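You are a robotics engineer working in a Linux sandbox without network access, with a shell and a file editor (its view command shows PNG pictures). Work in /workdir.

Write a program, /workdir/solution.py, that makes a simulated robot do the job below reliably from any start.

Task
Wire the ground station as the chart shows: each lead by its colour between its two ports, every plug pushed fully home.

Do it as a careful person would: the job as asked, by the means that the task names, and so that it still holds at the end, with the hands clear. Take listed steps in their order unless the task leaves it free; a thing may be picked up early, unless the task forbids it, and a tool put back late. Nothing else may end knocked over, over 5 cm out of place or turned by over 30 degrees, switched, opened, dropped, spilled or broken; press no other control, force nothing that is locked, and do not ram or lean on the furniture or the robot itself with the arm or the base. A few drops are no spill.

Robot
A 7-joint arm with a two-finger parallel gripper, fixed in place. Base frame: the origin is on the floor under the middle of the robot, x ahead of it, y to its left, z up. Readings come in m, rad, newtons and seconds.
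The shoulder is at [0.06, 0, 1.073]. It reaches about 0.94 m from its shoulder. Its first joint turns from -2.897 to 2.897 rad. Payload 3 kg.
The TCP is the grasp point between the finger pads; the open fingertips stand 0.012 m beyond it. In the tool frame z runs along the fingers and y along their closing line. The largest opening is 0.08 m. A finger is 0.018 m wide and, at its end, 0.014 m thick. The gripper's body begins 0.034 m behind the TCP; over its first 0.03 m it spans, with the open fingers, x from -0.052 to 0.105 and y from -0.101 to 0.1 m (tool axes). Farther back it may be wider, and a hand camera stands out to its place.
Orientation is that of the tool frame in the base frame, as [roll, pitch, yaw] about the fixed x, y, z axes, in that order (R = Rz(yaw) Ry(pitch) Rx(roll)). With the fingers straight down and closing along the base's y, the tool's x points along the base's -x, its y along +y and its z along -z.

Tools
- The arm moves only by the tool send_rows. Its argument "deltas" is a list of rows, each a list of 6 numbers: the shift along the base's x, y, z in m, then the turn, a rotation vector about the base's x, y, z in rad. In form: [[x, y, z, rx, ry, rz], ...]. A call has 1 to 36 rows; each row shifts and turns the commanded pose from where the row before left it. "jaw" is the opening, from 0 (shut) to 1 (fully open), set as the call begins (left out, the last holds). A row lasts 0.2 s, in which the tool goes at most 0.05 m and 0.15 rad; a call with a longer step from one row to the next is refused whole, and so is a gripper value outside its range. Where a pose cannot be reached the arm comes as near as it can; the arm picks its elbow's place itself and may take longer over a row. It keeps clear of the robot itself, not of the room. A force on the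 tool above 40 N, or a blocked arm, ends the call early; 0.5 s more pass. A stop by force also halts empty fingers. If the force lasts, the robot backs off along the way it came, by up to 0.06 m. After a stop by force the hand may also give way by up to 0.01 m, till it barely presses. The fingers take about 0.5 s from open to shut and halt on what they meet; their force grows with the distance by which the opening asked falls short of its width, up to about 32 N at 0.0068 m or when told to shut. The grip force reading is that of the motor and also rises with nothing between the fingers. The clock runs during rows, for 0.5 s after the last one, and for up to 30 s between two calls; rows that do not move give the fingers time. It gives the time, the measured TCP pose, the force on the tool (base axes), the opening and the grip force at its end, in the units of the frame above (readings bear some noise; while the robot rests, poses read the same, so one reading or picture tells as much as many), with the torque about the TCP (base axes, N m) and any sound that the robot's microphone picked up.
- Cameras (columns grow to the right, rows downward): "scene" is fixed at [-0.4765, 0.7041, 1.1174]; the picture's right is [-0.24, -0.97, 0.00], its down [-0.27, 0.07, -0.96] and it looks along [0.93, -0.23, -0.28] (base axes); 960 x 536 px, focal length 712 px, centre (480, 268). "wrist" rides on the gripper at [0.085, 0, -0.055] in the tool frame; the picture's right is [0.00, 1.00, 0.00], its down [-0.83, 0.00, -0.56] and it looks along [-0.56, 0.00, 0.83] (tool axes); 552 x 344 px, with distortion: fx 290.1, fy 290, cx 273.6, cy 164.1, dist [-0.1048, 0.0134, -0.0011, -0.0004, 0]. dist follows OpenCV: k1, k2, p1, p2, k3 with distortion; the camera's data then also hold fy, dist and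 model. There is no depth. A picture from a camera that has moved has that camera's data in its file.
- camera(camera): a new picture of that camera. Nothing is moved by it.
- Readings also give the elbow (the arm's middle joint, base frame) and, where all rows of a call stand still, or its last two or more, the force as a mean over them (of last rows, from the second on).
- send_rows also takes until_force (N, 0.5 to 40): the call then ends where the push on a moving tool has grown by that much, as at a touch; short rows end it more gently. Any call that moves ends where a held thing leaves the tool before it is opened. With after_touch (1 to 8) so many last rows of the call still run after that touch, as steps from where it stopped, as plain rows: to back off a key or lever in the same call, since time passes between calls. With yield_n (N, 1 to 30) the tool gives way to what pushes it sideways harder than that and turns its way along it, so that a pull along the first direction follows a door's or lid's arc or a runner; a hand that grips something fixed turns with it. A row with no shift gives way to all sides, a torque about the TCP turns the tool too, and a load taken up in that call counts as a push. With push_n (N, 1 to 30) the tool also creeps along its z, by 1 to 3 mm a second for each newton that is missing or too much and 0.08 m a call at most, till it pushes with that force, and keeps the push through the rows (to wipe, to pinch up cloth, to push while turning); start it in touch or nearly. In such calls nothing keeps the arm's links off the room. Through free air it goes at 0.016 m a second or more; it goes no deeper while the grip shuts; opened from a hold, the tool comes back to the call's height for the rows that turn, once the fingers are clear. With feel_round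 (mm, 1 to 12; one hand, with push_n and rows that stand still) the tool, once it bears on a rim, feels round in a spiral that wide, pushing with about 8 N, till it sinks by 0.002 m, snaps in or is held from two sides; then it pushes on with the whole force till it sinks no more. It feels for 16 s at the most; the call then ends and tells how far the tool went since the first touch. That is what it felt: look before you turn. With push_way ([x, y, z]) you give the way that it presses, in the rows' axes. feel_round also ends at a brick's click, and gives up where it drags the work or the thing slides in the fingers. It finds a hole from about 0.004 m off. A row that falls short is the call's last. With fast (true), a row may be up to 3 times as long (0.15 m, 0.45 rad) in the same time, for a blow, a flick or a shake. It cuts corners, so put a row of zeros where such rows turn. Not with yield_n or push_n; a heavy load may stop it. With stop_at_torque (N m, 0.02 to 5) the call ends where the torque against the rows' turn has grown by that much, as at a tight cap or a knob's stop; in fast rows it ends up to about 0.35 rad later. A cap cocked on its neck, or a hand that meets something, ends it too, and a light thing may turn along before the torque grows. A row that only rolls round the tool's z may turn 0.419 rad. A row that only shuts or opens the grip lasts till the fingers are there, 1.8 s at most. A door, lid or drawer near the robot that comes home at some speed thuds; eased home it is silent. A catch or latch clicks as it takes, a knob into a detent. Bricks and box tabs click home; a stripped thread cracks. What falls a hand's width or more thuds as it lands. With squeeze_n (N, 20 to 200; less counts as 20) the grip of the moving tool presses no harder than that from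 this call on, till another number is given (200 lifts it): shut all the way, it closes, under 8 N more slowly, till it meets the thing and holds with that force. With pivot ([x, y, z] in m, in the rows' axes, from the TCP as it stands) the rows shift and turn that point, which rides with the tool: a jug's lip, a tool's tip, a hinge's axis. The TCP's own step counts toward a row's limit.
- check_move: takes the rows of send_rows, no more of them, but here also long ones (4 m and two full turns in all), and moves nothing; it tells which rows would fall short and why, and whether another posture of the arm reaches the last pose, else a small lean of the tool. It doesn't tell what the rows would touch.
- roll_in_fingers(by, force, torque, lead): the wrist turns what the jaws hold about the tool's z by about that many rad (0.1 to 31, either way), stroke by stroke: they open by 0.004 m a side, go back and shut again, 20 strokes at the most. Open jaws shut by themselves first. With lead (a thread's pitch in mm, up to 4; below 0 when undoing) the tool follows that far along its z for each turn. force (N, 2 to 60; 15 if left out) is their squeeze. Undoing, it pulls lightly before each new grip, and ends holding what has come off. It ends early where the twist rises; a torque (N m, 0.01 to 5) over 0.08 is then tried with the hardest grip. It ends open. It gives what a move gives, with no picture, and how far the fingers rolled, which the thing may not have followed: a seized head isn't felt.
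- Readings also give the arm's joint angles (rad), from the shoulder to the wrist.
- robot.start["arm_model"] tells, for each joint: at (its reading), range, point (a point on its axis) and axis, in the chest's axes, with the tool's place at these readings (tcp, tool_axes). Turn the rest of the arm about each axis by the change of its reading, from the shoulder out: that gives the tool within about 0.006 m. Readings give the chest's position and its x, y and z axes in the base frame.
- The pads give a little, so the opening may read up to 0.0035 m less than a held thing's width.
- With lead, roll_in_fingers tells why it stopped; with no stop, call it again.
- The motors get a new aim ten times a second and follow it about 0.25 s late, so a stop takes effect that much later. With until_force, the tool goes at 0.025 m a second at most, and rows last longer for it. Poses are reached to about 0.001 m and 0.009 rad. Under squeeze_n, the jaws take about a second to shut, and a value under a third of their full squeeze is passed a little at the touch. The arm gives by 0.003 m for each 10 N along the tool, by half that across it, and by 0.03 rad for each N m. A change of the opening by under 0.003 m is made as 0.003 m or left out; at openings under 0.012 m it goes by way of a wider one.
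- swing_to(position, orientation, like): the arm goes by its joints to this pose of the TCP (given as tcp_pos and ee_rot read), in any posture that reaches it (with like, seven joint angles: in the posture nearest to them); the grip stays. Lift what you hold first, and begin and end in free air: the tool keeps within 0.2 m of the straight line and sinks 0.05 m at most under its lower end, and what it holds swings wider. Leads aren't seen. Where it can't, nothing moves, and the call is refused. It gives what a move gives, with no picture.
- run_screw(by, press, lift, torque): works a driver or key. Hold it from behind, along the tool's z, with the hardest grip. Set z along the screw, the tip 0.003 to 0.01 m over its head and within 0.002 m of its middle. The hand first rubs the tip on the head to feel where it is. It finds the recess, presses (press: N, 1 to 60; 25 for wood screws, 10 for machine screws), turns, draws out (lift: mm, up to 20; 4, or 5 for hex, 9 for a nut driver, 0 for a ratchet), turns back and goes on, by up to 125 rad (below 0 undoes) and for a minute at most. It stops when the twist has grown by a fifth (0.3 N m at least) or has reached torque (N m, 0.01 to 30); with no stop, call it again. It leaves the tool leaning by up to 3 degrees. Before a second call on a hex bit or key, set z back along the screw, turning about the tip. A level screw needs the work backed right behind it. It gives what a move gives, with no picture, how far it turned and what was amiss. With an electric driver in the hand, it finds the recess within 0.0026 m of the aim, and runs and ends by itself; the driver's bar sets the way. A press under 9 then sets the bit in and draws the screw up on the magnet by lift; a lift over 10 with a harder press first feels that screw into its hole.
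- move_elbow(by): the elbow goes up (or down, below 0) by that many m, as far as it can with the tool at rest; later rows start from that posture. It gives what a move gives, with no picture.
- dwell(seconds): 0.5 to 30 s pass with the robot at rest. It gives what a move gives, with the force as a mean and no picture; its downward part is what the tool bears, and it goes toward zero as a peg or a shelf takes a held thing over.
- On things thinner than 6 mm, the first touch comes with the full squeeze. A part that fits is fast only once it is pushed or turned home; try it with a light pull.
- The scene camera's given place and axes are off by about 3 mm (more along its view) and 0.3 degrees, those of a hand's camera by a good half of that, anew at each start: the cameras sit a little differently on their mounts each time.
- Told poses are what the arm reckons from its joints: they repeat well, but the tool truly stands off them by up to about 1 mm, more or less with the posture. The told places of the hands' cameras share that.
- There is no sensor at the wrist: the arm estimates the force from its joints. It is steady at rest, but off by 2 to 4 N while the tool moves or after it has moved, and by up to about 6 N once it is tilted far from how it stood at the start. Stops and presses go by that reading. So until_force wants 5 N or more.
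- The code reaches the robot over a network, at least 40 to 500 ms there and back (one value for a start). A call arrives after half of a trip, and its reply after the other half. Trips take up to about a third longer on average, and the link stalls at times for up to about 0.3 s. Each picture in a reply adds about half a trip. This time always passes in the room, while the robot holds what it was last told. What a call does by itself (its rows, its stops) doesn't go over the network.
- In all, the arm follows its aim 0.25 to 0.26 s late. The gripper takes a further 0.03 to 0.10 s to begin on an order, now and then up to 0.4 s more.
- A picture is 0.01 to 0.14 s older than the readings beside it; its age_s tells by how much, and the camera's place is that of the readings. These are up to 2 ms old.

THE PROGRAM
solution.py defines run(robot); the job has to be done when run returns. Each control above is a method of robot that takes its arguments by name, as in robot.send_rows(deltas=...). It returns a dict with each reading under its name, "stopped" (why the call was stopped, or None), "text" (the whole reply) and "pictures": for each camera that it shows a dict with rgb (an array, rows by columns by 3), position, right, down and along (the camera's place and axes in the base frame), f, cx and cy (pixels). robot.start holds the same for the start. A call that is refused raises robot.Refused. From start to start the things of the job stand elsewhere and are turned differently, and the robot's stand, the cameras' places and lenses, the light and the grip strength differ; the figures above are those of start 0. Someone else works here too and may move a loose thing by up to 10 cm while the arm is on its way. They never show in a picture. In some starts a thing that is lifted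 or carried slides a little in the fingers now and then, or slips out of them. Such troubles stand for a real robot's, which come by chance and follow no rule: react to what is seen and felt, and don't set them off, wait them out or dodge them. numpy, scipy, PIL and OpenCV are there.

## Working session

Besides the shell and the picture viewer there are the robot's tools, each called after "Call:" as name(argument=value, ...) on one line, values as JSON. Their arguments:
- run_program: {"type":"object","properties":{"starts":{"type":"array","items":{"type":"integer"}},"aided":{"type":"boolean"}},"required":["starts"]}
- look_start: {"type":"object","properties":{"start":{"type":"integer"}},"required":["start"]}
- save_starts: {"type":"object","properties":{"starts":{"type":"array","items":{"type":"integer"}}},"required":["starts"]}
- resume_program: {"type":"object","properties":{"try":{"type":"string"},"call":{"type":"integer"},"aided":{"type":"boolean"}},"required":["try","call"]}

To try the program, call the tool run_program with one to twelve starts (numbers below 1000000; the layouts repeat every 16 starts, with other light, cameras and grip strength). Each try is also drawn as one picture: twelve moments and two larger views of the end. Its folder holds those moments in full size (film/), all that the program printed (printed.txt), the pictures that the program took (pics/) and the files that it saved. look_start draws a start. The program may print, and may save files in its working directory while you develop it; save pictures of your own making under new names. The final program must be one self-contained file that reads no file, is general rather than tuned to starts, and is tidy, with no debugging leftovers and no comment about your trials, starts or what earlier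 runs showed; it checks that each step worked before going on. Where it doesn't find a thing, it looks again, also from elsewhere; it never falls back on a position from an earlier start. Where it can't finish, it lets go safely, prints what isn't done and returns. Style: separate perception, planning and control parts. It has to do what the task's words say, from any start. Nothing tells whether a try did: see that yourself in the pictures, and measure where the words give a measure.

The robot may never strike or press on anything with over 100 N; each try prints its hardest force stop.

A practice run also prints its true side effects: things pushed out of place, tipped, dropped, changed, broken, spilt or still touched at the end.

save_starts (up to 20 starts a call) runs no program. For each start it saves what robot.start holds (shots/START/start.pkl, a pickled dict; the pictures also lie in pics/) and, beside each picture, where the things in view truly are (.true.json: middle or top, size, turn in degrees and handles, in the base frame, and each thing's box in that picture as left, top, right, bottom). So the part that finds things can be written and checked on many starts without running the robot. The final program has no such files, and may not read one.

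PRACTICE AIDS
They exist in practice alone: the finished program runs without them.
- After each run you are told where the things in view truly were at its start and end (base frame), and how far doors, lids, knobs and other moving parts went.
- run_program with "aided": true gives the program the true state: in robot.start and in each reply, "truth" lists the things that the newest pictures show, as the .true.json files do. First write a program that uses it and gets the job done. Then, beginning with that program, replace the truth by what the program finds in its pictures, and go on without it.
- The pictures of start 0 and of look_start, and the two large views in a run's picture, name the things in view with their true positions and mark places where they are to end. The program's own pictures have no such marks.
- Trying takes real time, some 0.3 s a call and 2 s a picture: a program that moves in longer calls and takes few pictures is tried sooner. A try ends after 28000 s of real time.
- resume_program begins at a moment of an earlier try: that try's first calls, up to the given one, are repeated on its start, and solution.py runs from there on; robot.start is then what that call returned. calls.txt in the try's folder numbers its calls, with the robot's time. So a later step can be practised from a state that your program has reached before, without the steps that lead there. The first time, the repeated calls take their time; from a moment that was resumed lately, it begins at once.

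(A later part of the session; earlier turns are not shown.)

```bash
cd /workdir && cat src/f_arm.py src/g_job.py
```

```text
# ======================================================================================
# Control: the arm
# ======================================================================================

STILL = np.zeros(6)
FULL_OPENING = 0.08
GIVE = 0.00015      # metres per newton across the tool


class Arm:
    """The robot's controls, with the commanded pose kept track of and the wrist camera's mount applied."""

    def __init__(self, robot):
        self.robot = robot
        self.reading = robot.start
        self.aim = Pose.of(self.reading, 0.0)
        self.mount = np.zeros(6)
        self.sounds = ""

    @property
    def pose(self):
        return Pose.of(self.reading, self.aim.yaw)

    @property
    def opening(self):
        return self.reading["gripper_width"]

    @property
    def force(self):
        return np.array(self.reading["contact_force"])

    def send(self, rows, end, **options):
        """Sends rows that lead to the pose end; says whether they all ran.

        Stops and presses shift the commanded pose, so the aim is then taken anew from the readings.
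        """
        self.reading = self.robot.send_rows(deltas=[[float(v) for v in row] for row in rows], **options)
        self.sounds += str(self.reading.get("heard") or "")
        self.aim = end
        cut_short = bool(self.reading["stopped"]) or "out of reach" in self.reading["text"]
        if cut_short or "push_n" in options or not self.is_at(end):
            self.aim = self.pose
        LOG(' send',len(rows),{k:round(v,2) for k,v in options.items() if k!='push_way'},'t',self.reading['time_s'],'err',((self.pose.position-end.position)*1e3).round(1),round(self.pose.angle_to(end),3),'F',self.force.round(1),'w',self.opening,self.reading.get('heard') or '',(self.reading['stopped'] or '')[:150],'q',np.round(self.reading['joint angles'],1),self.reading.get('out of reach, approached as far as the arm can') and 'SHORT '+self.reading.get('out of reach, approached as far as the arm can') or '')  #DBG
        return not cut_short

    @property
    def elbow_astray(self):
        return abs(self.reading["joint angles"][2]) > 1.0

    def swing(self, pose):
        """Goes to the pose by the joints, into the posture with the elbow upright."""
        bearing = bearing_of(pose.position)
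        angles = Rotation.from_matrix(pose.axes @ TOOL_TO_LEVEL).as_euler("xyz")
        self.reading = self.robot.swing_to(position=pose.position.tolist(), orientation=angles.tolist(),
                                           like=[bearing, -0.3, 0.0, 2.4, 0.0, 1.1, bearing - pose.yaw])
        self.aim = Pose.of(self.reading, pose.yaw)
        LOG('NOTE swing',np.round(self.reading['joint angles'],1),self.reading['stopped'])  #DBG

    def is_at(self, pose):
        return np.linalg.norm(self.pose.position - pose.position) < 0.004 and self.pose.angle_to(pose) < 0.035

    def move(self, *poses, step=0.04, **options):
        """Goes through the poses in straight lines; says whether it got there without a stop."""
        path = [self.aim]
        for pose in poses:
            last = path[-1]
            count = int(np.ceil(max(np.linalg.norm(pose.position - last.position) / step, last.angle_to(pose) / 0.14, 1)))
            path += [last.toward(pose, (k + 1) / count) for k in range(count)]
        rows = [np.append(b.position - a.position, Rotation.from_matrix(b.axes @ a.axes.T).as_rotvec())
                for a, b in zip(path, path[1:])]
        for k in range(0, len(rows), 36):
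            if not self.send(rows[k:k + 36], path[min(k + 36, len(rows))], **options):
                return False
        return True

    def settle(self, pose, tolerance, free_way=np.zeros(3)):
        """Takes out what the arm falls short of a pose by, but not along free_way; says whether it is there."""
        for _ in range(4):
            error = pose.position - self.pose.position
            error -= (error @ free_way) * free_way
            if np.linalg.norm(error) < tolerance and self.is_at(pose):
                break
            if not self.move(replace(pose, position=self.aim.position + 0.8 * error) if self.is_at(pose) else pose):
                break
        return self.is_at(pose)

    def touch_down(self, by, force=7):
        """Goes down by so much or till it bears on something; returns how far short it stayed."""
        goal = self.aim.shifted(-by * UP)
        for _ in range(3):
            before = self.force[2]
            if self.move(goal, until_force=force) or self.force[2] - before > 3:
                break
        return self.pose.position[2] - goal.position[2]

    def relax(self):
        """Backs off by as much as the arm is sprung."""
        self.move(self.aim.shifted(GIVE * self.force))
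        self.aim = self.pose

    def set_opening(self, opening):
        self.send([STILL], self.aim, jaw=opening / FULL_OPENING)

    def press(self, way, force, rows=3, **options):
        """Creeps along a way till the tool pushes with the force."""
        self.send([STILL] * rows, self.aim, push_n=force, push_way=[float(v) for v in way], **options)

    def raw_look(self):
        reply = self.robot.camera(camera="wrist")
        TRUTH[:] = reply.get('truth') or []; PICS.append(dict(reply['pictures']['wrist'],rgb=None,hand=(astuple(self.pose),self.opening))); LOG('  pic',len(PICS)-1)  #DBG
        return View.of(reply["pictures"]["wrist"], (self.pose, self.opening))

    def look(self):
        return self.raw_look().corrected(self.mount)



# ======================================================================================
# Control: the job
# ======================================================================================

class GiveUp(Exception):
    """The job can't go on; the text says why."""


# Places for the hand: right, out and up from the first port's foot; turn from the row's heading; tilt.
CLEAR_PLACE = (ROW_LENGTH / 2, 0.22, 0.35, 0.0, -0.1)
ROW_VIEWS = ((0.276, 0.2, 0.25, 0.0, 0.35), (0.276, 0.16, 0.3, 0.0, 0.2), (0.25, 0.24, 0.32, 0.0, 0.3))
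CALIBRATION_VIEWS = (
    (0.10, 0.12, 0.13, 0.6, 0.5), (0.024, 0.08, 0.09, 0.0, 0.2), (0.12, 0.08, 0.16, -0.5, -0.1),
    (0.182, 0.08, 0.09, 0.0, 0.2), (0.358, 0.08, 0.09, 0.0, 0.2), (0.43, 0.08, 0.16, 0.6, -0.1),
    (0.528, 0.08, 0.09, 0.0, 0.2), (0.42, 0.12, 0.13, -0.45, 0.5))
CHART_VIEWS = ((0.24, 0.07, 0.42, 0.0, 0.55), (0.2, 0.05, 0.38, 0.0, 0.6), (0.28, 0.12, 0.45, 0.0, 0.55),
               (0.24, 0.09, 0.33, 0.0, 0.7))
SURVEY_VIEWS = ((-0.07, 0.19, 0.22, 0.0, -0.3), (0.21, 0.18, 0.22, 0.0, -0.3), (0.49, 0.18, 0.22, 0.0, -0.3))
SEARCH_VIEWS = ((-0.2, 0.27, 0.24, 0.3, -0.3), (-0.05, 0.14, 0.2, 0.0, -0.35), (0.1, 0.27, 0.24, 0.0, -0.4),
                (0.15, 0.09, 0.18, 0.0, -0.4), (0.33, 0.09, 0.18, 0.0, -0.4), (0.38, 0.27, 0.24, 0.0, -0.4),
                (0.56, 0.14, 0.22, 0.0, -0.35))
TRAVEL_TILT = -0.15
SNAG_FORCE = 7
LEAST_CORD, LEAST_GRIP = 0.0015, 0.0105     # openings that show a cord and a plug in the fingers
MOST_STEPS = 36


def row_pose(row, right, out, up, yaw, tilt):
    return Pose(row.at(right, out, up), row.yaw + yaw, tilt)


class Job:
    def __init__(self, robot):
        self.arm = Arm(robot)
        self.row = None
        self.station = None
        self.planner = None

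    @property
    def room(self):
        return self.planner.room

    def sight(self):
        return Sight(self.arm.look(), self.station)

    def height_of(self, pose):
        return pose.position[2] - self.row.origin[2]

    def at_height(self, pose, height):
        return pose.shifted((height - self.height_of(pose)) * UP)

    def go_over(self, pose, height=0.16, jaw=1):
        """Takes the empty hand to a pose at no less than the height; a posture that bars the way is mended."""
        arm = self.arm
        for attempt in range(2):
            raised = [self.at_height(p, height) for p in (arm.aim, pose) if self.height_of(p) < height]
            if self.height_of(arm.aim) < height:
                arm.move(raised.pop(0))
            if attempt or arm.elbow_astray:
                arm.move(row_pose(self.row, *CLEAR_PLACE))
                arm.swing(row_pose(self.row, *CLEAR_PLACE))
            if arm.move(*raised, pose, step=0.05, jaw=jaw):
                return True
        return False

    def go_to_view(self, place, height=0.16):
        return self.go_over(drawn_within_reach(row_pose(self.row, *place)), height)

    # ----- looking

    def sight_row(self):
        """The row of devices, roughly: from the fixed camera, or else from the hand's as the arm turns about."""
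        arm = self.arm
        row = find_row(View.of(arm.robot.start["pictures"]["scene"]))
        for bearing in (0.0, 0.7, 1.4, -0.7, -1.4):
            if row:
                break
            arm.move(Pose(SHOULDER + 0.4 * heading(bearing), bearing, 0.3), jaw=1)
            row = find_row(arm.look())
        if not row:
            raise GiveUp("the devices were not found")
        return row

    def measure_station(self):
        arm, self.row = self.arm, self.sight_row()
        for place in ROW_VIEWS:
            self.go_to_view(place)
            views = [arm.raw_look()]
            row = find_row(views[0])
            if not row:
                continue
            station = place_devices(views[0], row)
            self.row = station.row
            for close_place in CALIBRATION_VIEWS:
                self.go_to_view(close_place, 0.08)
                views.append(arm.raw_look())
            for reach in (0.012, 0.003):
                station, arm.mount, counts = adjust(views, station, arm.mount, reach)
            LOG('station',(arm.mount*1e3).round(1),round(station.bench_z,4),counts); STATE.update(mount=arm.mount,stands=[(s.origin,s.yaw) for s in station.stands])  #DBG
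            if min(counts) >= 2:
                self.station, self.row = station, station.row
                return
        raise GiveUp("the ports could not be measured")

    def read_wiring(self):
        for place in CHART_VIEWS:
            self.go_to_view(place)
            wiring = read_chart(self.arm.look(), self.station)
            LOG('chart',wiring)  #DBG
            if wiring:
                self.planner = Planner(self.station, wiring)
                return
        raise GiveUp("the chart could not be read")

    def survey(self, places):
        """The bench from these places, and the loose plugs on it; ports seen empty count as free again."""
        planner, sights = self.planner, []
        for place in places[::-1] if self.row.local(self.arm.aim.position)[0] > ROW_LENGTH / 2 else places:
            self.go_to_view(place)
            sights.append(self.sight())
        bench = BenchMap(sights, self.station)
        emptied = {n for n in planner.seated if bench.shows_empty(self.station.ports[n], planner.wiring[n])}
        planner.seated -= emptied
        loose = [plug for colour in COLOURS for plug in bench.find_plugs(colour, len(planner.free_ports(colour)))]
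        LOG('== map',len(MAPS),10-len(planner.seated),' '.join(p.colour[0]+SHOW(self.station,p) for p in loose)); MAPS.append(bench); emptied and LOG('NOTE emptied',emptied)  #DBG
        return bench, loose

    def look_closer(self, bench, step):
        """Goes over the step's plug and plans its grasp anew; None if the plug isn't as it seemed."""
        if not self.go_over(step.grasp.pose.shifted(0.07 * UP), jaw=0.6):
            return None
        if step.grasp.on_cord:
            return step
        sight = self.sight()
        plug = fit_lying_plug([sight] + bench.sights_of(step.plug.centre)[:2], step.plug, self.station.bench_z)
        plug = fit_plug([sight], plug)
        LOG(' closer',SHOW(self.station,plug),((plug.centre-step.plug.centre)*1e3).round(1),VERSUS(plug.colour,plug.centre,plug.axes))  #DBG
        if plug.match < 0.55:
            return None
        port = None if step.port is None else self.station.ports[step.port]
        grasp = plan_grasp(self.room, plug, bench.clutter_round(plug), port, GRASP_LIMIT + 1)
        return grasp and replace(step, plug=plug, grasp=grasp)

    def inspect_seats(self):
        """How far each plug that stands out of its port does so, by the port's number."""
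        ports, proud = self.station.ports, {}
        for stand, kind in zip(self.station.stands, DEVICE_TYPES):
            self.go_to_view((kind.middle, 0.045, 0.13, 0.0, -0.35))
            sight = self.sight()
            for number in self.planner.seated:
                if abs(stand.local(ports[number].centre)[0]) < kind.width / 2:
                    by, match = stand_out(sight, Plug.seated(self.planner.wiring[number], ports[number]))
                    LOG('insp',f'{number}:{by*1e3:.1f}/{match*100:.0f}')  #DBG
                    if by > 0.002:
                        proud[number] = by
        return proud

    # ----- handling a plug

    def take(self, grasp):
        """Shuts the fingers at the grasp; says whether they hold what they should. If not they are open again."""
        arm, above = self.arm, grasp.pose.shifted(0.035 * UP)
        LOG(' grasp',round(grasp.cost,2),'cord' if grasp.on_cord else '',np.round([grasp.pose.yaw-self.station.row.yaw,grasp.pose.tilt,grasp.pose.roll],2),round(self.height_of(grasp.pose),4))  #DBG
        if not (arm.move(above, step=0.012, jaw=grasp.opening / FULL_OPENING) and arm.settle(above, 0.001)):
            return False
        if arm.touch_down(0.035) > 0.005:
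            return False
        arm.set_opening(0)
        least, most = (LEAST_CORD, 0.0055) if grasp.on_cord else (LEAST_GRIP, 0.017 if grasp.cost < 1 else 0.0142)
        if least < arm.opening < most:
            return True
        arm.set_opening(max(grasp.opening, arm.opening + 0.006))
        return False

    def carry(self, *poses):
        """Moves with something in the fingers; stops short and says so if its cord catches or it slips out."""
        arm, free, width = self.arm, self.arm.force, self.arm.opening
        for pose in poses:
            for attempt in itertools.count():
                arrived = arm.move(pose, until_force=SNAG_FORCE)
                if arm.opening < width / 2:
                    return False
                if arrived:
                    break
                if np.linalg.norm(arm.force - free) > SNAG_FORCE - 1.5 or attempt == 4:
                    return False
        return True

    def way_out(self, pose):
        """Poses that lead from the pose up into the lane in which plugs are carried."""
        outward = -max(CARRY_LANE - self.row.local(pose.position)[1], 0) * self.row.ahead
        return pose.shifted(0.012 * UP), self.at_height(pose, CARRY_HEIGHT).shifted(outward)

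    def put_down(self, rest, mate):
        """Lays what is held at the rest pose, drawing it backward at the last so that it lies straight.

        Next to a loose mate it is first raised, which gathers the cord in from where it trails.
        """
        arm = self.arm
        LOG('NOTE rest',(self.station.row.local(rest.position)[:2]*1e3).round())  #DBG
        over = self.at_height(rest, CARRY_HEIGHT).shifted(0.02 * self.row.ahead)
        slack = 0 if not mate or mate.seat else TAUT_SPAN - 0.1 - np.linalg.norm(mate.centre - rest.position)
        gather = [self.at_height(over, slack), over] if slack > 2 * CARRY_HEIGHT else []
        if not self.carry(over, *gather, rest.shifted(0.012 * UP)):
            self.carry(self.at_height(arm.aim, self.height_of(rest) + 0.012))
        arm.touch_down(0.011)
        arm.set_opening(GRIP_OPENING)

    def bring_before(self, home, port, via):
        """Carries the plug over the places in via till its pin stands just before the port."""
        arm, ahead = self.arm, heading(port.yaw)
        lane = [Pose(np.append(place[:2], self.station.bench_z + CARRY_HEIGHT), home.yaw, TRAVEL_TILT)
                for place in (*via, home.position - 0.1 * ahead)]
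        ready = home.shifted(-(port.pin + 0.005) * ahead)
        return (self.carry(*self.way_out(arm.aim), *lane, ready.shifted(0.012 * UP - 0.02 * ahead), ready)
                and arm.settle(ready, 0.0004, ahead))

    def push_home(self, home, port):
        """Pushes the held plug into the port; says whether it snapped home there."""
        arm, ahead = self.arm, heading(port.yaw)

        def gap():
            LOG('  at',(Stand(home.position,port.yaw).local(arm.pose.position)*1e3).round(1),(arm.force@Stand(home.position,port.yaw).axes).round(1),np.round(arm.reading.get('mean force',0),1))  #DBG
            return (home.position - arm.pose.position) @ ahead

        def snapped():
            return arm.sounds.rfind("snap") > arm.sounds.rfind("pop")

        arm.sounds = ""
        arm.move(arm.aim.shifted((gap() + 0.001) * ahead), until_force=7)
        gap()  #DBG
        arm.press(ahead, 20, rows=8)
        if gap() > port.pin - 0.003 and not snapped():
            arm.relax()
            arm.press(ahead, 20, feel_round=4)
        for _ in range(2):
            if gap() < port.pin - 0.002 and not snapped():
                arm.relax()
                arm.move(home.shifted(0.5 * (arm.pose.position - home.position) - 0.5 * gap() * ahead))
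                arm.press(ahead, 30, rows=10)
        gap()  #DBG
        arm.relax()
        LOG(' done',snapped(),arm.sounds,round(gap(),4))  #DBG
        return snapped() and gap() < 0.008

    def let_go_in(self, port):
        self.arm.set_opening(GRIP_OPENING)
        self.arm.move(self.arm.aim.shifted(0.04 * UP - 0.01 * heading(port.yaw)), step=0.02)

    def plug_in(self, step, taken_at):
        """Puts the held plug in the step's port and lets go; if it won't go in, it is kept and drawn back."""
        arm, port = self.arm, self.station.ports[step.port]
        home = seat_pose(self.room, Hold.taken(step.plug, taken_at), port)
        LOG(' hold',HOLD(Hold.taken(step.plug, taken_at),arm.pose),[(self.row.local(v)[:2]*1e3).round().tolist() for v in step.via])  #DBG
        if home and self.bring_before(home, port, step.via):
            if self.push_home(home, port):
                self.planner.seated.add(step.port)
                self.let_go_in(port)
                return True
            arm.move(home.shifted(-(port.pin + 0.008) * heading(port.yaw)))
        LOG(' REFUSED',arm.opening)  #DBG
        self.carry(*self.way_out(arm.aim)[1:])
        return False

    def carry_out(self, bench, planned):
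        """Does one step. Whatever comes of it, the hand is empty afterward."""
        arm = self.arm
        step = self.look_closer(bench, planned)
        if not (step and self.take(step.grasp)):
            self.planner.misses.append(planned.grasp.pose.position)
            LOG(' MISS')  #DBG
            return
        taken_at = arm.pose
        self.planner.handled.append(step.plug.colour)
        if step.port is None:
            drawn = taken_at.shifted((0.008 * UP - 0.04 * heading(step.plug.yaw)) * step.grasp.on_cord)
            self.carry(drawn, *self.way_out(drawn))
        elif self.plug_in(step, taken_at):
            return
        if arm.opening > LEAST_CORD:
            self.put_down(plan_rest(self.room, bench, step, taken_at), step.mate)
        else:
            arm.set_opening(GRIP_OPENING)

    def press_again(self, number, standing_out):
        """Takes a plug that stands out of its port where it is, and pushes it home."""
        port = self.station.ports[number]
        hold = Hold(self.planner.wiring[number], np.array([0.0, 0.0, -0.006]), -USUAL_TILT)
        home = seat_pose(Room(self.station, self.planner.seated - {number}), hold, port)
        if home:
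            pose = home.shifted(-standing_out * heading(port.yaw))
            if self.go_over(pose.shifted(0.06 * UP), jaw=0.4) and self.take(Grasp(pose, GRIP_OPENING, 0.0)):
                self.push_home(home, port)
                self.let_go_in(port)

    # ----- the whole job

    def find_step(self):
        """The bench and the next step, or None when every port has its plug.

        With no step in sight it looks again from elsewhere, and only then turns to another lead.
        """
        planner = self.planner
        for places, patient in ((SURVEY_VIEWS, True), (SEARCH_VIEWS, True), (SURVEY_VIEWS, False), (SEARCH_VIEWS, False)):
            bench, loose = self.survey(places)
            step = planner.open_leads() and planner.next_step(bench, loose, patient)
            if step or not planner.open_leads():
                return bench, step or None
            if not patient:
                planner.misses.clear()
        raise GiveUp("no plug that is still loose can be taken")

    def wire(self):
        pressed = set()
        for _ in range(MOST_STEPS):
            bench, step = self.find_step()
            if step:
                LOG(' choices',[(step.plug.colour,int(1e3*self.station.row.local(step.plug.centre)[0]),step.port,0,round(float(step.grasp.cost),1))])  #DBG
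                self.carry_out(bench, step)
                pressed.clear()
                continue
            proud = {number: by for number, by in self.inspect_seats().items() if number not in pressed}
            if not proud:
                return
            for number, by in proud.items():
                self.press_again(number, by)
                pressed.add(number)
        raise GiveUp("too many steps came to nothing")

    def withdraw(self):
        """Lets go of anything still held, low over the bench, and takes the hand clear."""
        arm = self.arm
        if self.row:
            if arm.reading["grasp_force"] > 5 and LEAST_CORD < arm.opening < GRIP_OPENING - 0.003:
                arm.touch_down(self.height_of(arm.aim) - FINGER_TIP - 0.003)
                arm.set_opening(GRIP_OPENING)
            self.go_to_view(CLEAR_PLACE)

    def undone(self):
        if not self.planner:
            return "no lead is plugged in"
        return "; ".join(f"no {colour} plug in {port.name}" for number, (colour, port) in enumerate(
            zip(self.planner.wiring, self.station.ports)) if number not in self.planner.seated) or "a plug stands out"


def run(robot):
    job = Job(robot)
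    STATE['job'] = job  #DBG
    try:
        job.measure_station()
        job.read_wiring()
        job.wire()
        print("All five leads are wired as the chart shows.")
    except (GiveUp, robot.Refused) as trouble:
        print(f"Not finished, as {trouble}: {job.undone()}.")
    with contextlib.suppress(robot.Refused):
        job.withdraw()
```

```bash
cd /workdir && cat src/d_leads.py
```

```text
# ======================================================================================
# Perception: the leads
# ======================================================================================

@dataclass(frozen=True)
class Plug:
    """A plug by the middle of its grip; yaw and pitch give the way that its pin points."""
    colour: str
    centre: np.ndarray
    yaw: float
    pitch: float = 0.0
    roll: float = 0.0
    match: float = 0.0      # how well its outline covers what the pictures show, up to 1
    seat: Port = None

    @cached_property
    def axes(self):
        return Rotation.from_euler("ZYX", [self.yaw, -self.pitch, self.roll]).as_matrix()

    def along(self, distance):
        return self.centre + distance * self.axes[:, 0]

    @classmethod
    def seated(cls, colour, port):
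        return cls(colour, port.centre - heading(port.yaw) * BODY_LENGTH / 2, port.yaw, seat=port)


def plug_parts():
    """Grip and cone, then the rooms that pin and cord may take, as the corners of convex pieces in the plug's axes."""
    half, flat, back = BODY_WIDTH / 2, BODY_WIDTH / 2 - 0.0015, -BODY_LENGTH / 2
    section = [(a * p, b * q) for a in (-1, 1) for b in (-1, 1) for p, q in ((half, flat), (flat, half))]
    angles = np.arange(12) * np.pi / 6

    def ring(x, radius):
        return [(x, radius * np.cos(a), radius * np.sin(a)) for a in angles]

    tail = back - RELIEF_LENGTH
    return [np.array([(x, y, z) for x in (back, -back) for y, z in section]),
            np.array(ring(back, 0.0044) + ring(tail, 0.003)),
            np.array(ring(-back + 0.001, 0.003) + ring(-back + VIDEO_PIN, 0.003)),
            np.array(ring(tail, 0.003) + ring(tail - 0.012, 0.006))]


GRIP, CONE, PIN_ROOM, CORD_ROOM = plug_parts()


class Sight:
    """A wrist view sorted by colour: a share per lead colour, the bare wood, and what hides the bench."""

    def __init__(self, view, station):
        self.view = view
        self.fingers = finger_mask(view)
        cases = [np.zeros_like(self.fingers) for _ in DEVICE_TYPES]
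        for mask, kind, stand in zip(cases, DEVICE_TYPES, station.stands):
            corners = box_corners((-kind.width / 2, -kind.depth, 0), (kind.width / 2, 0, CASE_HEIGHT))
            paint_hull(mask, view, stand.at(*corners.T))
        receiver, hub, every_case = (cv2.dilate(m, np.ones((3, 3))) > 0 for m in (*cases[:2], np.max(cases, 0)))
        self.cases = every_case
        self.hidden = every_case | (self.fingers > 0)
        self.lookalikes = {"blue": receiver, "red": hub, "white": every_case}
        colour = log_colour(cv2.GaussianBlur(view.rgb.astype(np.float32), (0, 0), 0.6))
        woody = (abs(colour[..., 0] - 0.26) < 0.2) & (abs(colour[..., 1] - 0.42) < 0.2) & ~self.hidden
        wood = np.median(colour[woody], 0) if woody.sum() > 500 else np.array([0.25, 0.38, 4.8], np.float32)
        redness, yellowness, brightness = np.moveaxis(colour - wood, 2, 0)
        self.wood = (abs(redness) < 0.16) & (abs(yellowness - 1.3 * redness) < 0.16) & ~self.hidden
        weight = self.wood.astype(np.float32)
        light = cv2.blur(weight * brightness, (41, 41)) / (cv2.blur(weight, (41, 41)) + 0.02)
        coolness = -(redness + yellowness) / 2
        blue = ramp(coolness, 0.38, 0.56) * ramp(-yellowness, 0.3, 0.45)
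        green = ramp(-redness, 0.2, 0.5) * ramp(yellowness - 0.5 * redness, 0.0, 0.2)
        tinted = cv2.dilate(np.maximum(blue, green), np.ones((3, 3)))
        self.shares = {
            "red": ramp(redness - 0.4 * yellowness, 0.25, 0.6), "green": green, "blue": blue,
            "yellow": ramp(yellowness - 1.5 * redness, 0.2, 0.5) * ramp(yellowness, 0.1, 0.25) * (1 - tinted),
            "white": ramp(coolness, 0.07, 0.19) * ramp(brightness - light, -0.15, 0.1) * (1 - tinted)}

    def others(self, colour):
        return np.max([share for c, share in self.shares.items() if c != colour], 0)

    def telling(self, colour):
        """Where the picture tells whether the colour's lead is there: not behind fingers, leads or its like."""
        covered = (cv2.dilate(self.others(colour) * ~self.cases, np.ones((3, 3))) > 0.5) & (self.shares[colour] < 0.8)
        return ~(covered | (self.fingers > 0) | self.lookalikes.get(colour, False))


def outline_distance(view, centre, axes, pixels, parts=(GRIP, CONE)):
    """Signed distance in pixels from a plug's outline, negative inside."""
    distances = []
    for part in parts:
        corners = view.project(centre + part @ axes.T)
        hull = corners[cv2.convexHull(corners.astype(np.float32), returnPoints=False).ravel()]
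        edges = np.roll(hull, -1, 0) - hull
        normals = np.column_stack([edges[:, 1], -edges[:, 0]]) / (np.linalg.norm(edges, axis=1)[:, None] + 1e-9)
        distances.append((pixels @ normals.T - (hull * normals).sum(1)).max(1))
    return np.min(distances, 0)


def fit_outline(sights, colour, place, spread, margins):
    """Fits the numbers of place(numbers) -> (centre, axes), each near zero by its spread, to the colour seen.

    Returns the numbers and the worst overlap of outline and colour over the sights.
    """
    numbers = np.zeros(len(spread))
    known = [sight.telling(colour) for sight in sights]
    for margin in margins:
        centre, axes = place(numbers)
        patches = []
        for sight, usable in zip(sights, known):
            scale = sight.view.focal[0] / np.linalg.norm(centre - sight.view.position)
            rows, columns = np.nonzero(usable)
            pixels = np.column_stack([columns, rows]).astype(float)
            pixels = pixels[abs(pixels - sight.view.project(centre)).max(1) < 0.055 * scale]
            pixels = pixels[outline_distance(sight.view, centre, axes, pixels) < margin * scale + 1.5]
            unsure = (CORD_ROOM, PIN_ROOM) if colour == "white" else (CORD_ROOM,)
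            pixels = pixels[(outline_distance(sight.view, centre, axes, pixels, unsure) > 0)
                            | (outline_distance(sight.view, centre, axes, pixels) < -1.5)]
            seen = sight.shares[colour][pixels[:, 1].astype(int), pixels[:, 0].astype(int)]
            patches.append((sight.view, pixels, seen, max(1.5, 0.6 * margin * scale)))

        def covers(v):
            return [np.clip(0.5 - outline_distance(view, *place(v), pixels) / soft, 0, 1)
                    for view, pixels, _, soft in patches]

        def residuals(u):
            return np.concatenate([cover - patch[2] for cover, patch in zip(covers(u * spread), patches)] + [u])

        numbers = spread * least_squares(lambda u: residuals(u - 1), numbers / spread + 1, diff_step=0.01,
                                         max_nfev=12, ftol=1e-3).x - spread
    overlaps = [np.minimum(cover, seen).sum() / np.maximum(cover, seen).sum() if cover.sum() > 40 else 0.0
                for cover, (_, _, seen, _) in zip(covers(numbers), patches)]
    return numbers, min(overlaps)


def fit_plug(sights, plug, spread=(0.01, 0.01, 0.0002, 0.5, 0.001, 0.001)):
    """The plug's place, yaw, pitch and roll refined on the sights; by default it only slides and turns."""
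    def moved(v):
        return Plug(plug.colour, plug.centre + v[:3], plug.yaw + v[3], plug.pitch + v[4], plug.roll + v[5])

    numbers, match = fit_outline(sights, plug.colour, lambda v: (moved(v).centre, moved(v).axes), np.array(spread),
                                 (0.006, 0.002))
    return replace(moved(numbers), match=match)


def fit_lying_plug(sights, plug, bench_z):
    """The plug flat on the bench, unless the sights together show that it lies on something."""
    flat = fit_plug(sights, Plug(plug.colour, np.append(plug.centre[:2], bench_z + BODY_WIDTH / 2), plug.yaw))
    if flat.match > 0.82 or len(sights) < 2:
        return flat
    raised = fit_plug(sights, plug, (0.01, 0.01, 0.003, 0.5, 0.04, 0.04))
    return raised if raised.match > flat.match + 0.06 and raised.centre[2] > flat.centre[2] else flat


def stand_out(sight, plug):
    """How far a plug in a port stands out from home, and how well that agrees with the sight."""
    numbers, match = fit_outline([sight], plug.colour, lambda v: (plug.along(-v[0]) + plug.axes[:, 1] * v[1], plug.axes),
                                 np.array([0.004, 0.0005]), (0.008, 0.003))
    return numbers[0], match


def plug_kernels(cell):
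    """Filters that answer to a plug seen from above, one for each of 24 headings in the map's plane."""
    ticks = np.arange(-14, 15) * cell
    right, out = np.meshgrid(ticks, ticks)
    kernels = {}
    for angle in np.arange(24) * np.pi / 12:
        x, y = -right * np.sin(angle) - out * np.cos(angle), abs(right * np.cos(angle) - out * np.sin(angle))
        body, cone = (abs(x) < 0.013) & (y < 0.0062), (x < -0.015) & (x > -0.025) & (y < 0.003)
        beside = (abs(x) < 0.024) & (y > 0.0095) & (y < 0.0135)
        front = (x > 0.017) & (x < 0.025) & (y < 0.004)
        kernels[angle] = (0.85 * body / body.sum() + 0.15 * cone / cone.sum()
                          - 0.4 * beside / beside.sum() - 0.25 * front / front.sum()).astype(np.float32)
    return kernels


class BenchMap:
    """The bench before the row, seen from above and pieced together from several sights."""
    CELL, LEFT = 0.002, -0.30

    def __init__(self, sights, station):
        self.sights, self.row = sights, station.row
        right, out = np.meshgrid(np.arange(self.LEFT, 0.80, self.CELL), np.arange(0, 0.44, self.CELL))
        low, high = self.row.at(right, out, 0.003), self.row.at(right, out, 0.011)
        nearest = np.full(right.shape, np.inf)
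        self.shares = {colour: np.zeros(right.shape, np.float32) for colour in COLOURS}
        self.solids = {colour: np.zeros(right.shape, np.float32) for colour in COLOURS}
        self.wood = np.zeros(right.shape, bool)
        for sight in sights:
            view = sight.view
            distance = np.linalg.norm(low - view.position, axis=2)
            use = (view.sample((~sight.hidden).astype(np.float32), low) > 0.99) & (distance < nearest)
            nearest[use] = distance[use]
            self.wood[use] = view.sample(sight.wood.astype(np.float32), low)[use] > 0.5
            for colour, share in sight.shares.items():
                below = view.sample(share, low)
                self.shares[colour][use] = below[use]
                self.solids[colour][use] = np.minimum(below, view.sample(share, high))[use]
        wood = cv2.morphologyEx(self.wood.astype(np.uint8), cv2.MORPH_OPEN, np.ones((5, 5)))
        self.top = cv2.morphologyEx(wood, cv2.MORPH_CLOSE, np.ones((25, 25))).astype(np.float32)
        near_top = cv2.dilate(self.top, np.ones((5, 5)))
        self.shares["white"] *= near_top
        self.solids["white"] *= near_top

    def value(self, image, points):
        """The map image at the places under the points; zero off the map."""
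        local = self.row.local(np.asarray(points))
        cells = ((local[..., :2] - (self.LEFT, 0)) / self.CELL).reshape(1, -1, 2).astype(np.float32)
        return cv2.remap(image, cells[..., 0], cells[..., 1], cv2.INTER_LINEAR).reshape(local.shape[:-1])

    def others(self, colour):
        return np.max([share for c, share in self.shares.items() if c != colour], 0)

    def occupied(self, colour, own_weight):
        """Where there is no bare bench, the colour's own lead counting only by its weight."""
        own = cv2.dilate(self.shares[colour], np.ones((3, 3))) > 0.5
        return np.maximum(np.where(own, own_weight, ~self.wood), self.others(colour)).astype(np.float32)

    def touching(self, colour):
        """The leads that the colour's lead lies on, under or against."""
        own = cv2.dilate(self.shares[colour], np.ones((5, 5))) > 0.7
        return np.max([share * (c != colour and (share[own] > 0.7).sum() > 2) for c, share in self.shares.items()], 0)

    def sights_of(self, point):
        """The sights that show the point's surroundings, the nearest first."""
        showing = [s for s in self.sights if s.view.shows(point, 12)
                   and not s.view.sample(s.fingers, point[None, None], cv2.INTER_NEAREST).any()]
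        return sorted(showing, key=lambda s: np.linalg.norm(s.view.position - point))

    def shows_empty(self, port, colour):
        """Whether the port is in plain sight without a plug of the colour in it."""
        disc = Stand(port.centre, port.yaw).at(*np.moveaxis(lattice((-0.004, 0, -0.004), (0.004, 0, 0.004), 0.001), 1, 0))
        sights = self.sights_of(port.centre)[:1]
        return any(s.view.sample(np.maximum(s.shares[colour], s.others(colour)), disc[None]).mean() < 0.5 for s in sights)

    def clutter_round(self, plug):
        """A function that tells for points how much of any lead lies there, the plug itself left out."""
        sight = (self.sights_of(plug.centre) or self.sights)[0]
        own = np.zeros_like(sight.fingers)
        for part in (GRIP, CONE, PIN_ROOM):
            paint_hull(own, sight.view, plug.centre + part @ plug.axes.T)
        own = cv2.dilate(own, np.ones((5, 5))) > 0
        others = np.max([s * ~own if c in (plug.colour, "white") else s for c, s in sight.shares.items()], 0)
        others = (ramp(others, 0.35, 0.7) * ~sight.hidden).astype(np.float32)
        return lambda points: sight.view.sample(others, points[None])[0]

    def find_plugs(self, colour, count):
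        """Up to count loose plugs of the colour, the clearest first."""
        evidence = np.maximum(self.solids[colour], 0.35 * self.others(colour))
        kernels = plug_kernels(self.CELL)
        answers = np.array([cv2.filter2D(evidence, -1, k, borderType=cv2.BORDER_CONSTANT) for k in kernels.values()])
        best, plugs = answers.max(0), []
        for _ in range(count + 2 if count else 0):
            j, i = np.unravel_index(best.argmax(), best.shape)
            if best[j, i] < 0.4:
                break
            centre = self.row.at(self.LEFT + i * self.CELL, j * self.CELL, BODY_WIDTH / 2)
            yaw = self.row.yaw + list(kernels)[answers[:, j, i].argmax()]
            cv2.circle(best, (int(i), int(j)), 6, 0, -1)
            sights = self.sights_of(centre)[:2]
            if sights and all(np.linalg.norm(centre - p.along(-0.005)) > 0.02 or p.match < 0.6 for p in plugs):
                plugs.append(max((fit_lying_plug(sights, Plug(colour, centre, yaw + flip), self.row.origin[2])
                                  for flip in (0, np.pi)), key=lambda p: p.match))
        kept = []
        for plug in sorted(plugs, key=lambda p: -p.match):
            if plug.match > 0.5 and all(np.linalg.norm(plug.centre - p.centre) > 0.011 for p in kept):
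                kept.append(plug)
        return kept[:count]

    def trace_cord(self, plug, length):
        """Points 5 mm apart along the plug's cord, as far as it can be followed."""
        evidence = np.maximum(self.shares[plug.colour], 0.45 * self.others(plug.colour))
        point, yaw, points = plug.along(-BODY_LENGTH / 2 - RELIEF_LENGTH), plug.yaw + np.pi, []
        bends = np.radians(np.arange(-40, 41, 4))
        while len(points) * 0.005 < length:
            ways = np.column_stack([np.cos(yaw + bends), np.sin(yaw + bends), 0 * bends])
            ahead = point + ways[:, None] * np.arange(0.004, 0.017, 0.002)[None, :, None]
            scores = self.value(evidence, ahead).mean(1) - 0.25 * bends ** 2
            if scores.max() < 0.25:
                break
            point, yaw = point + 0.005 * ways[scores.argmax()], yaw + bends[scores.argmax()]
            points.append(np.append(point[:2], self.row.origin[2] + CORD_RADIUS))
        return np.array(points).reshape(-1, 3)


@dataclass(frozen=True)
class Hold:
    """How a plug sits in the fingers: its middle from the TCP in the hand's axes, and its pitch in them."""
    colour: str
    offset: np.ndarray
    pitch: float

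    @classmethod
    def taken(cls, plug, pose):
        """The hold that comes of shutting the fingers at the pose: they centre the plug and turn it square."""
        forward, _, up = plug.axes[:, 0] @ pose.axes
        return cls(plug.colour, (plug.centre - pose.position) @ pose.axes * (1, 0, 1), np.arctan2(up, forward))
```

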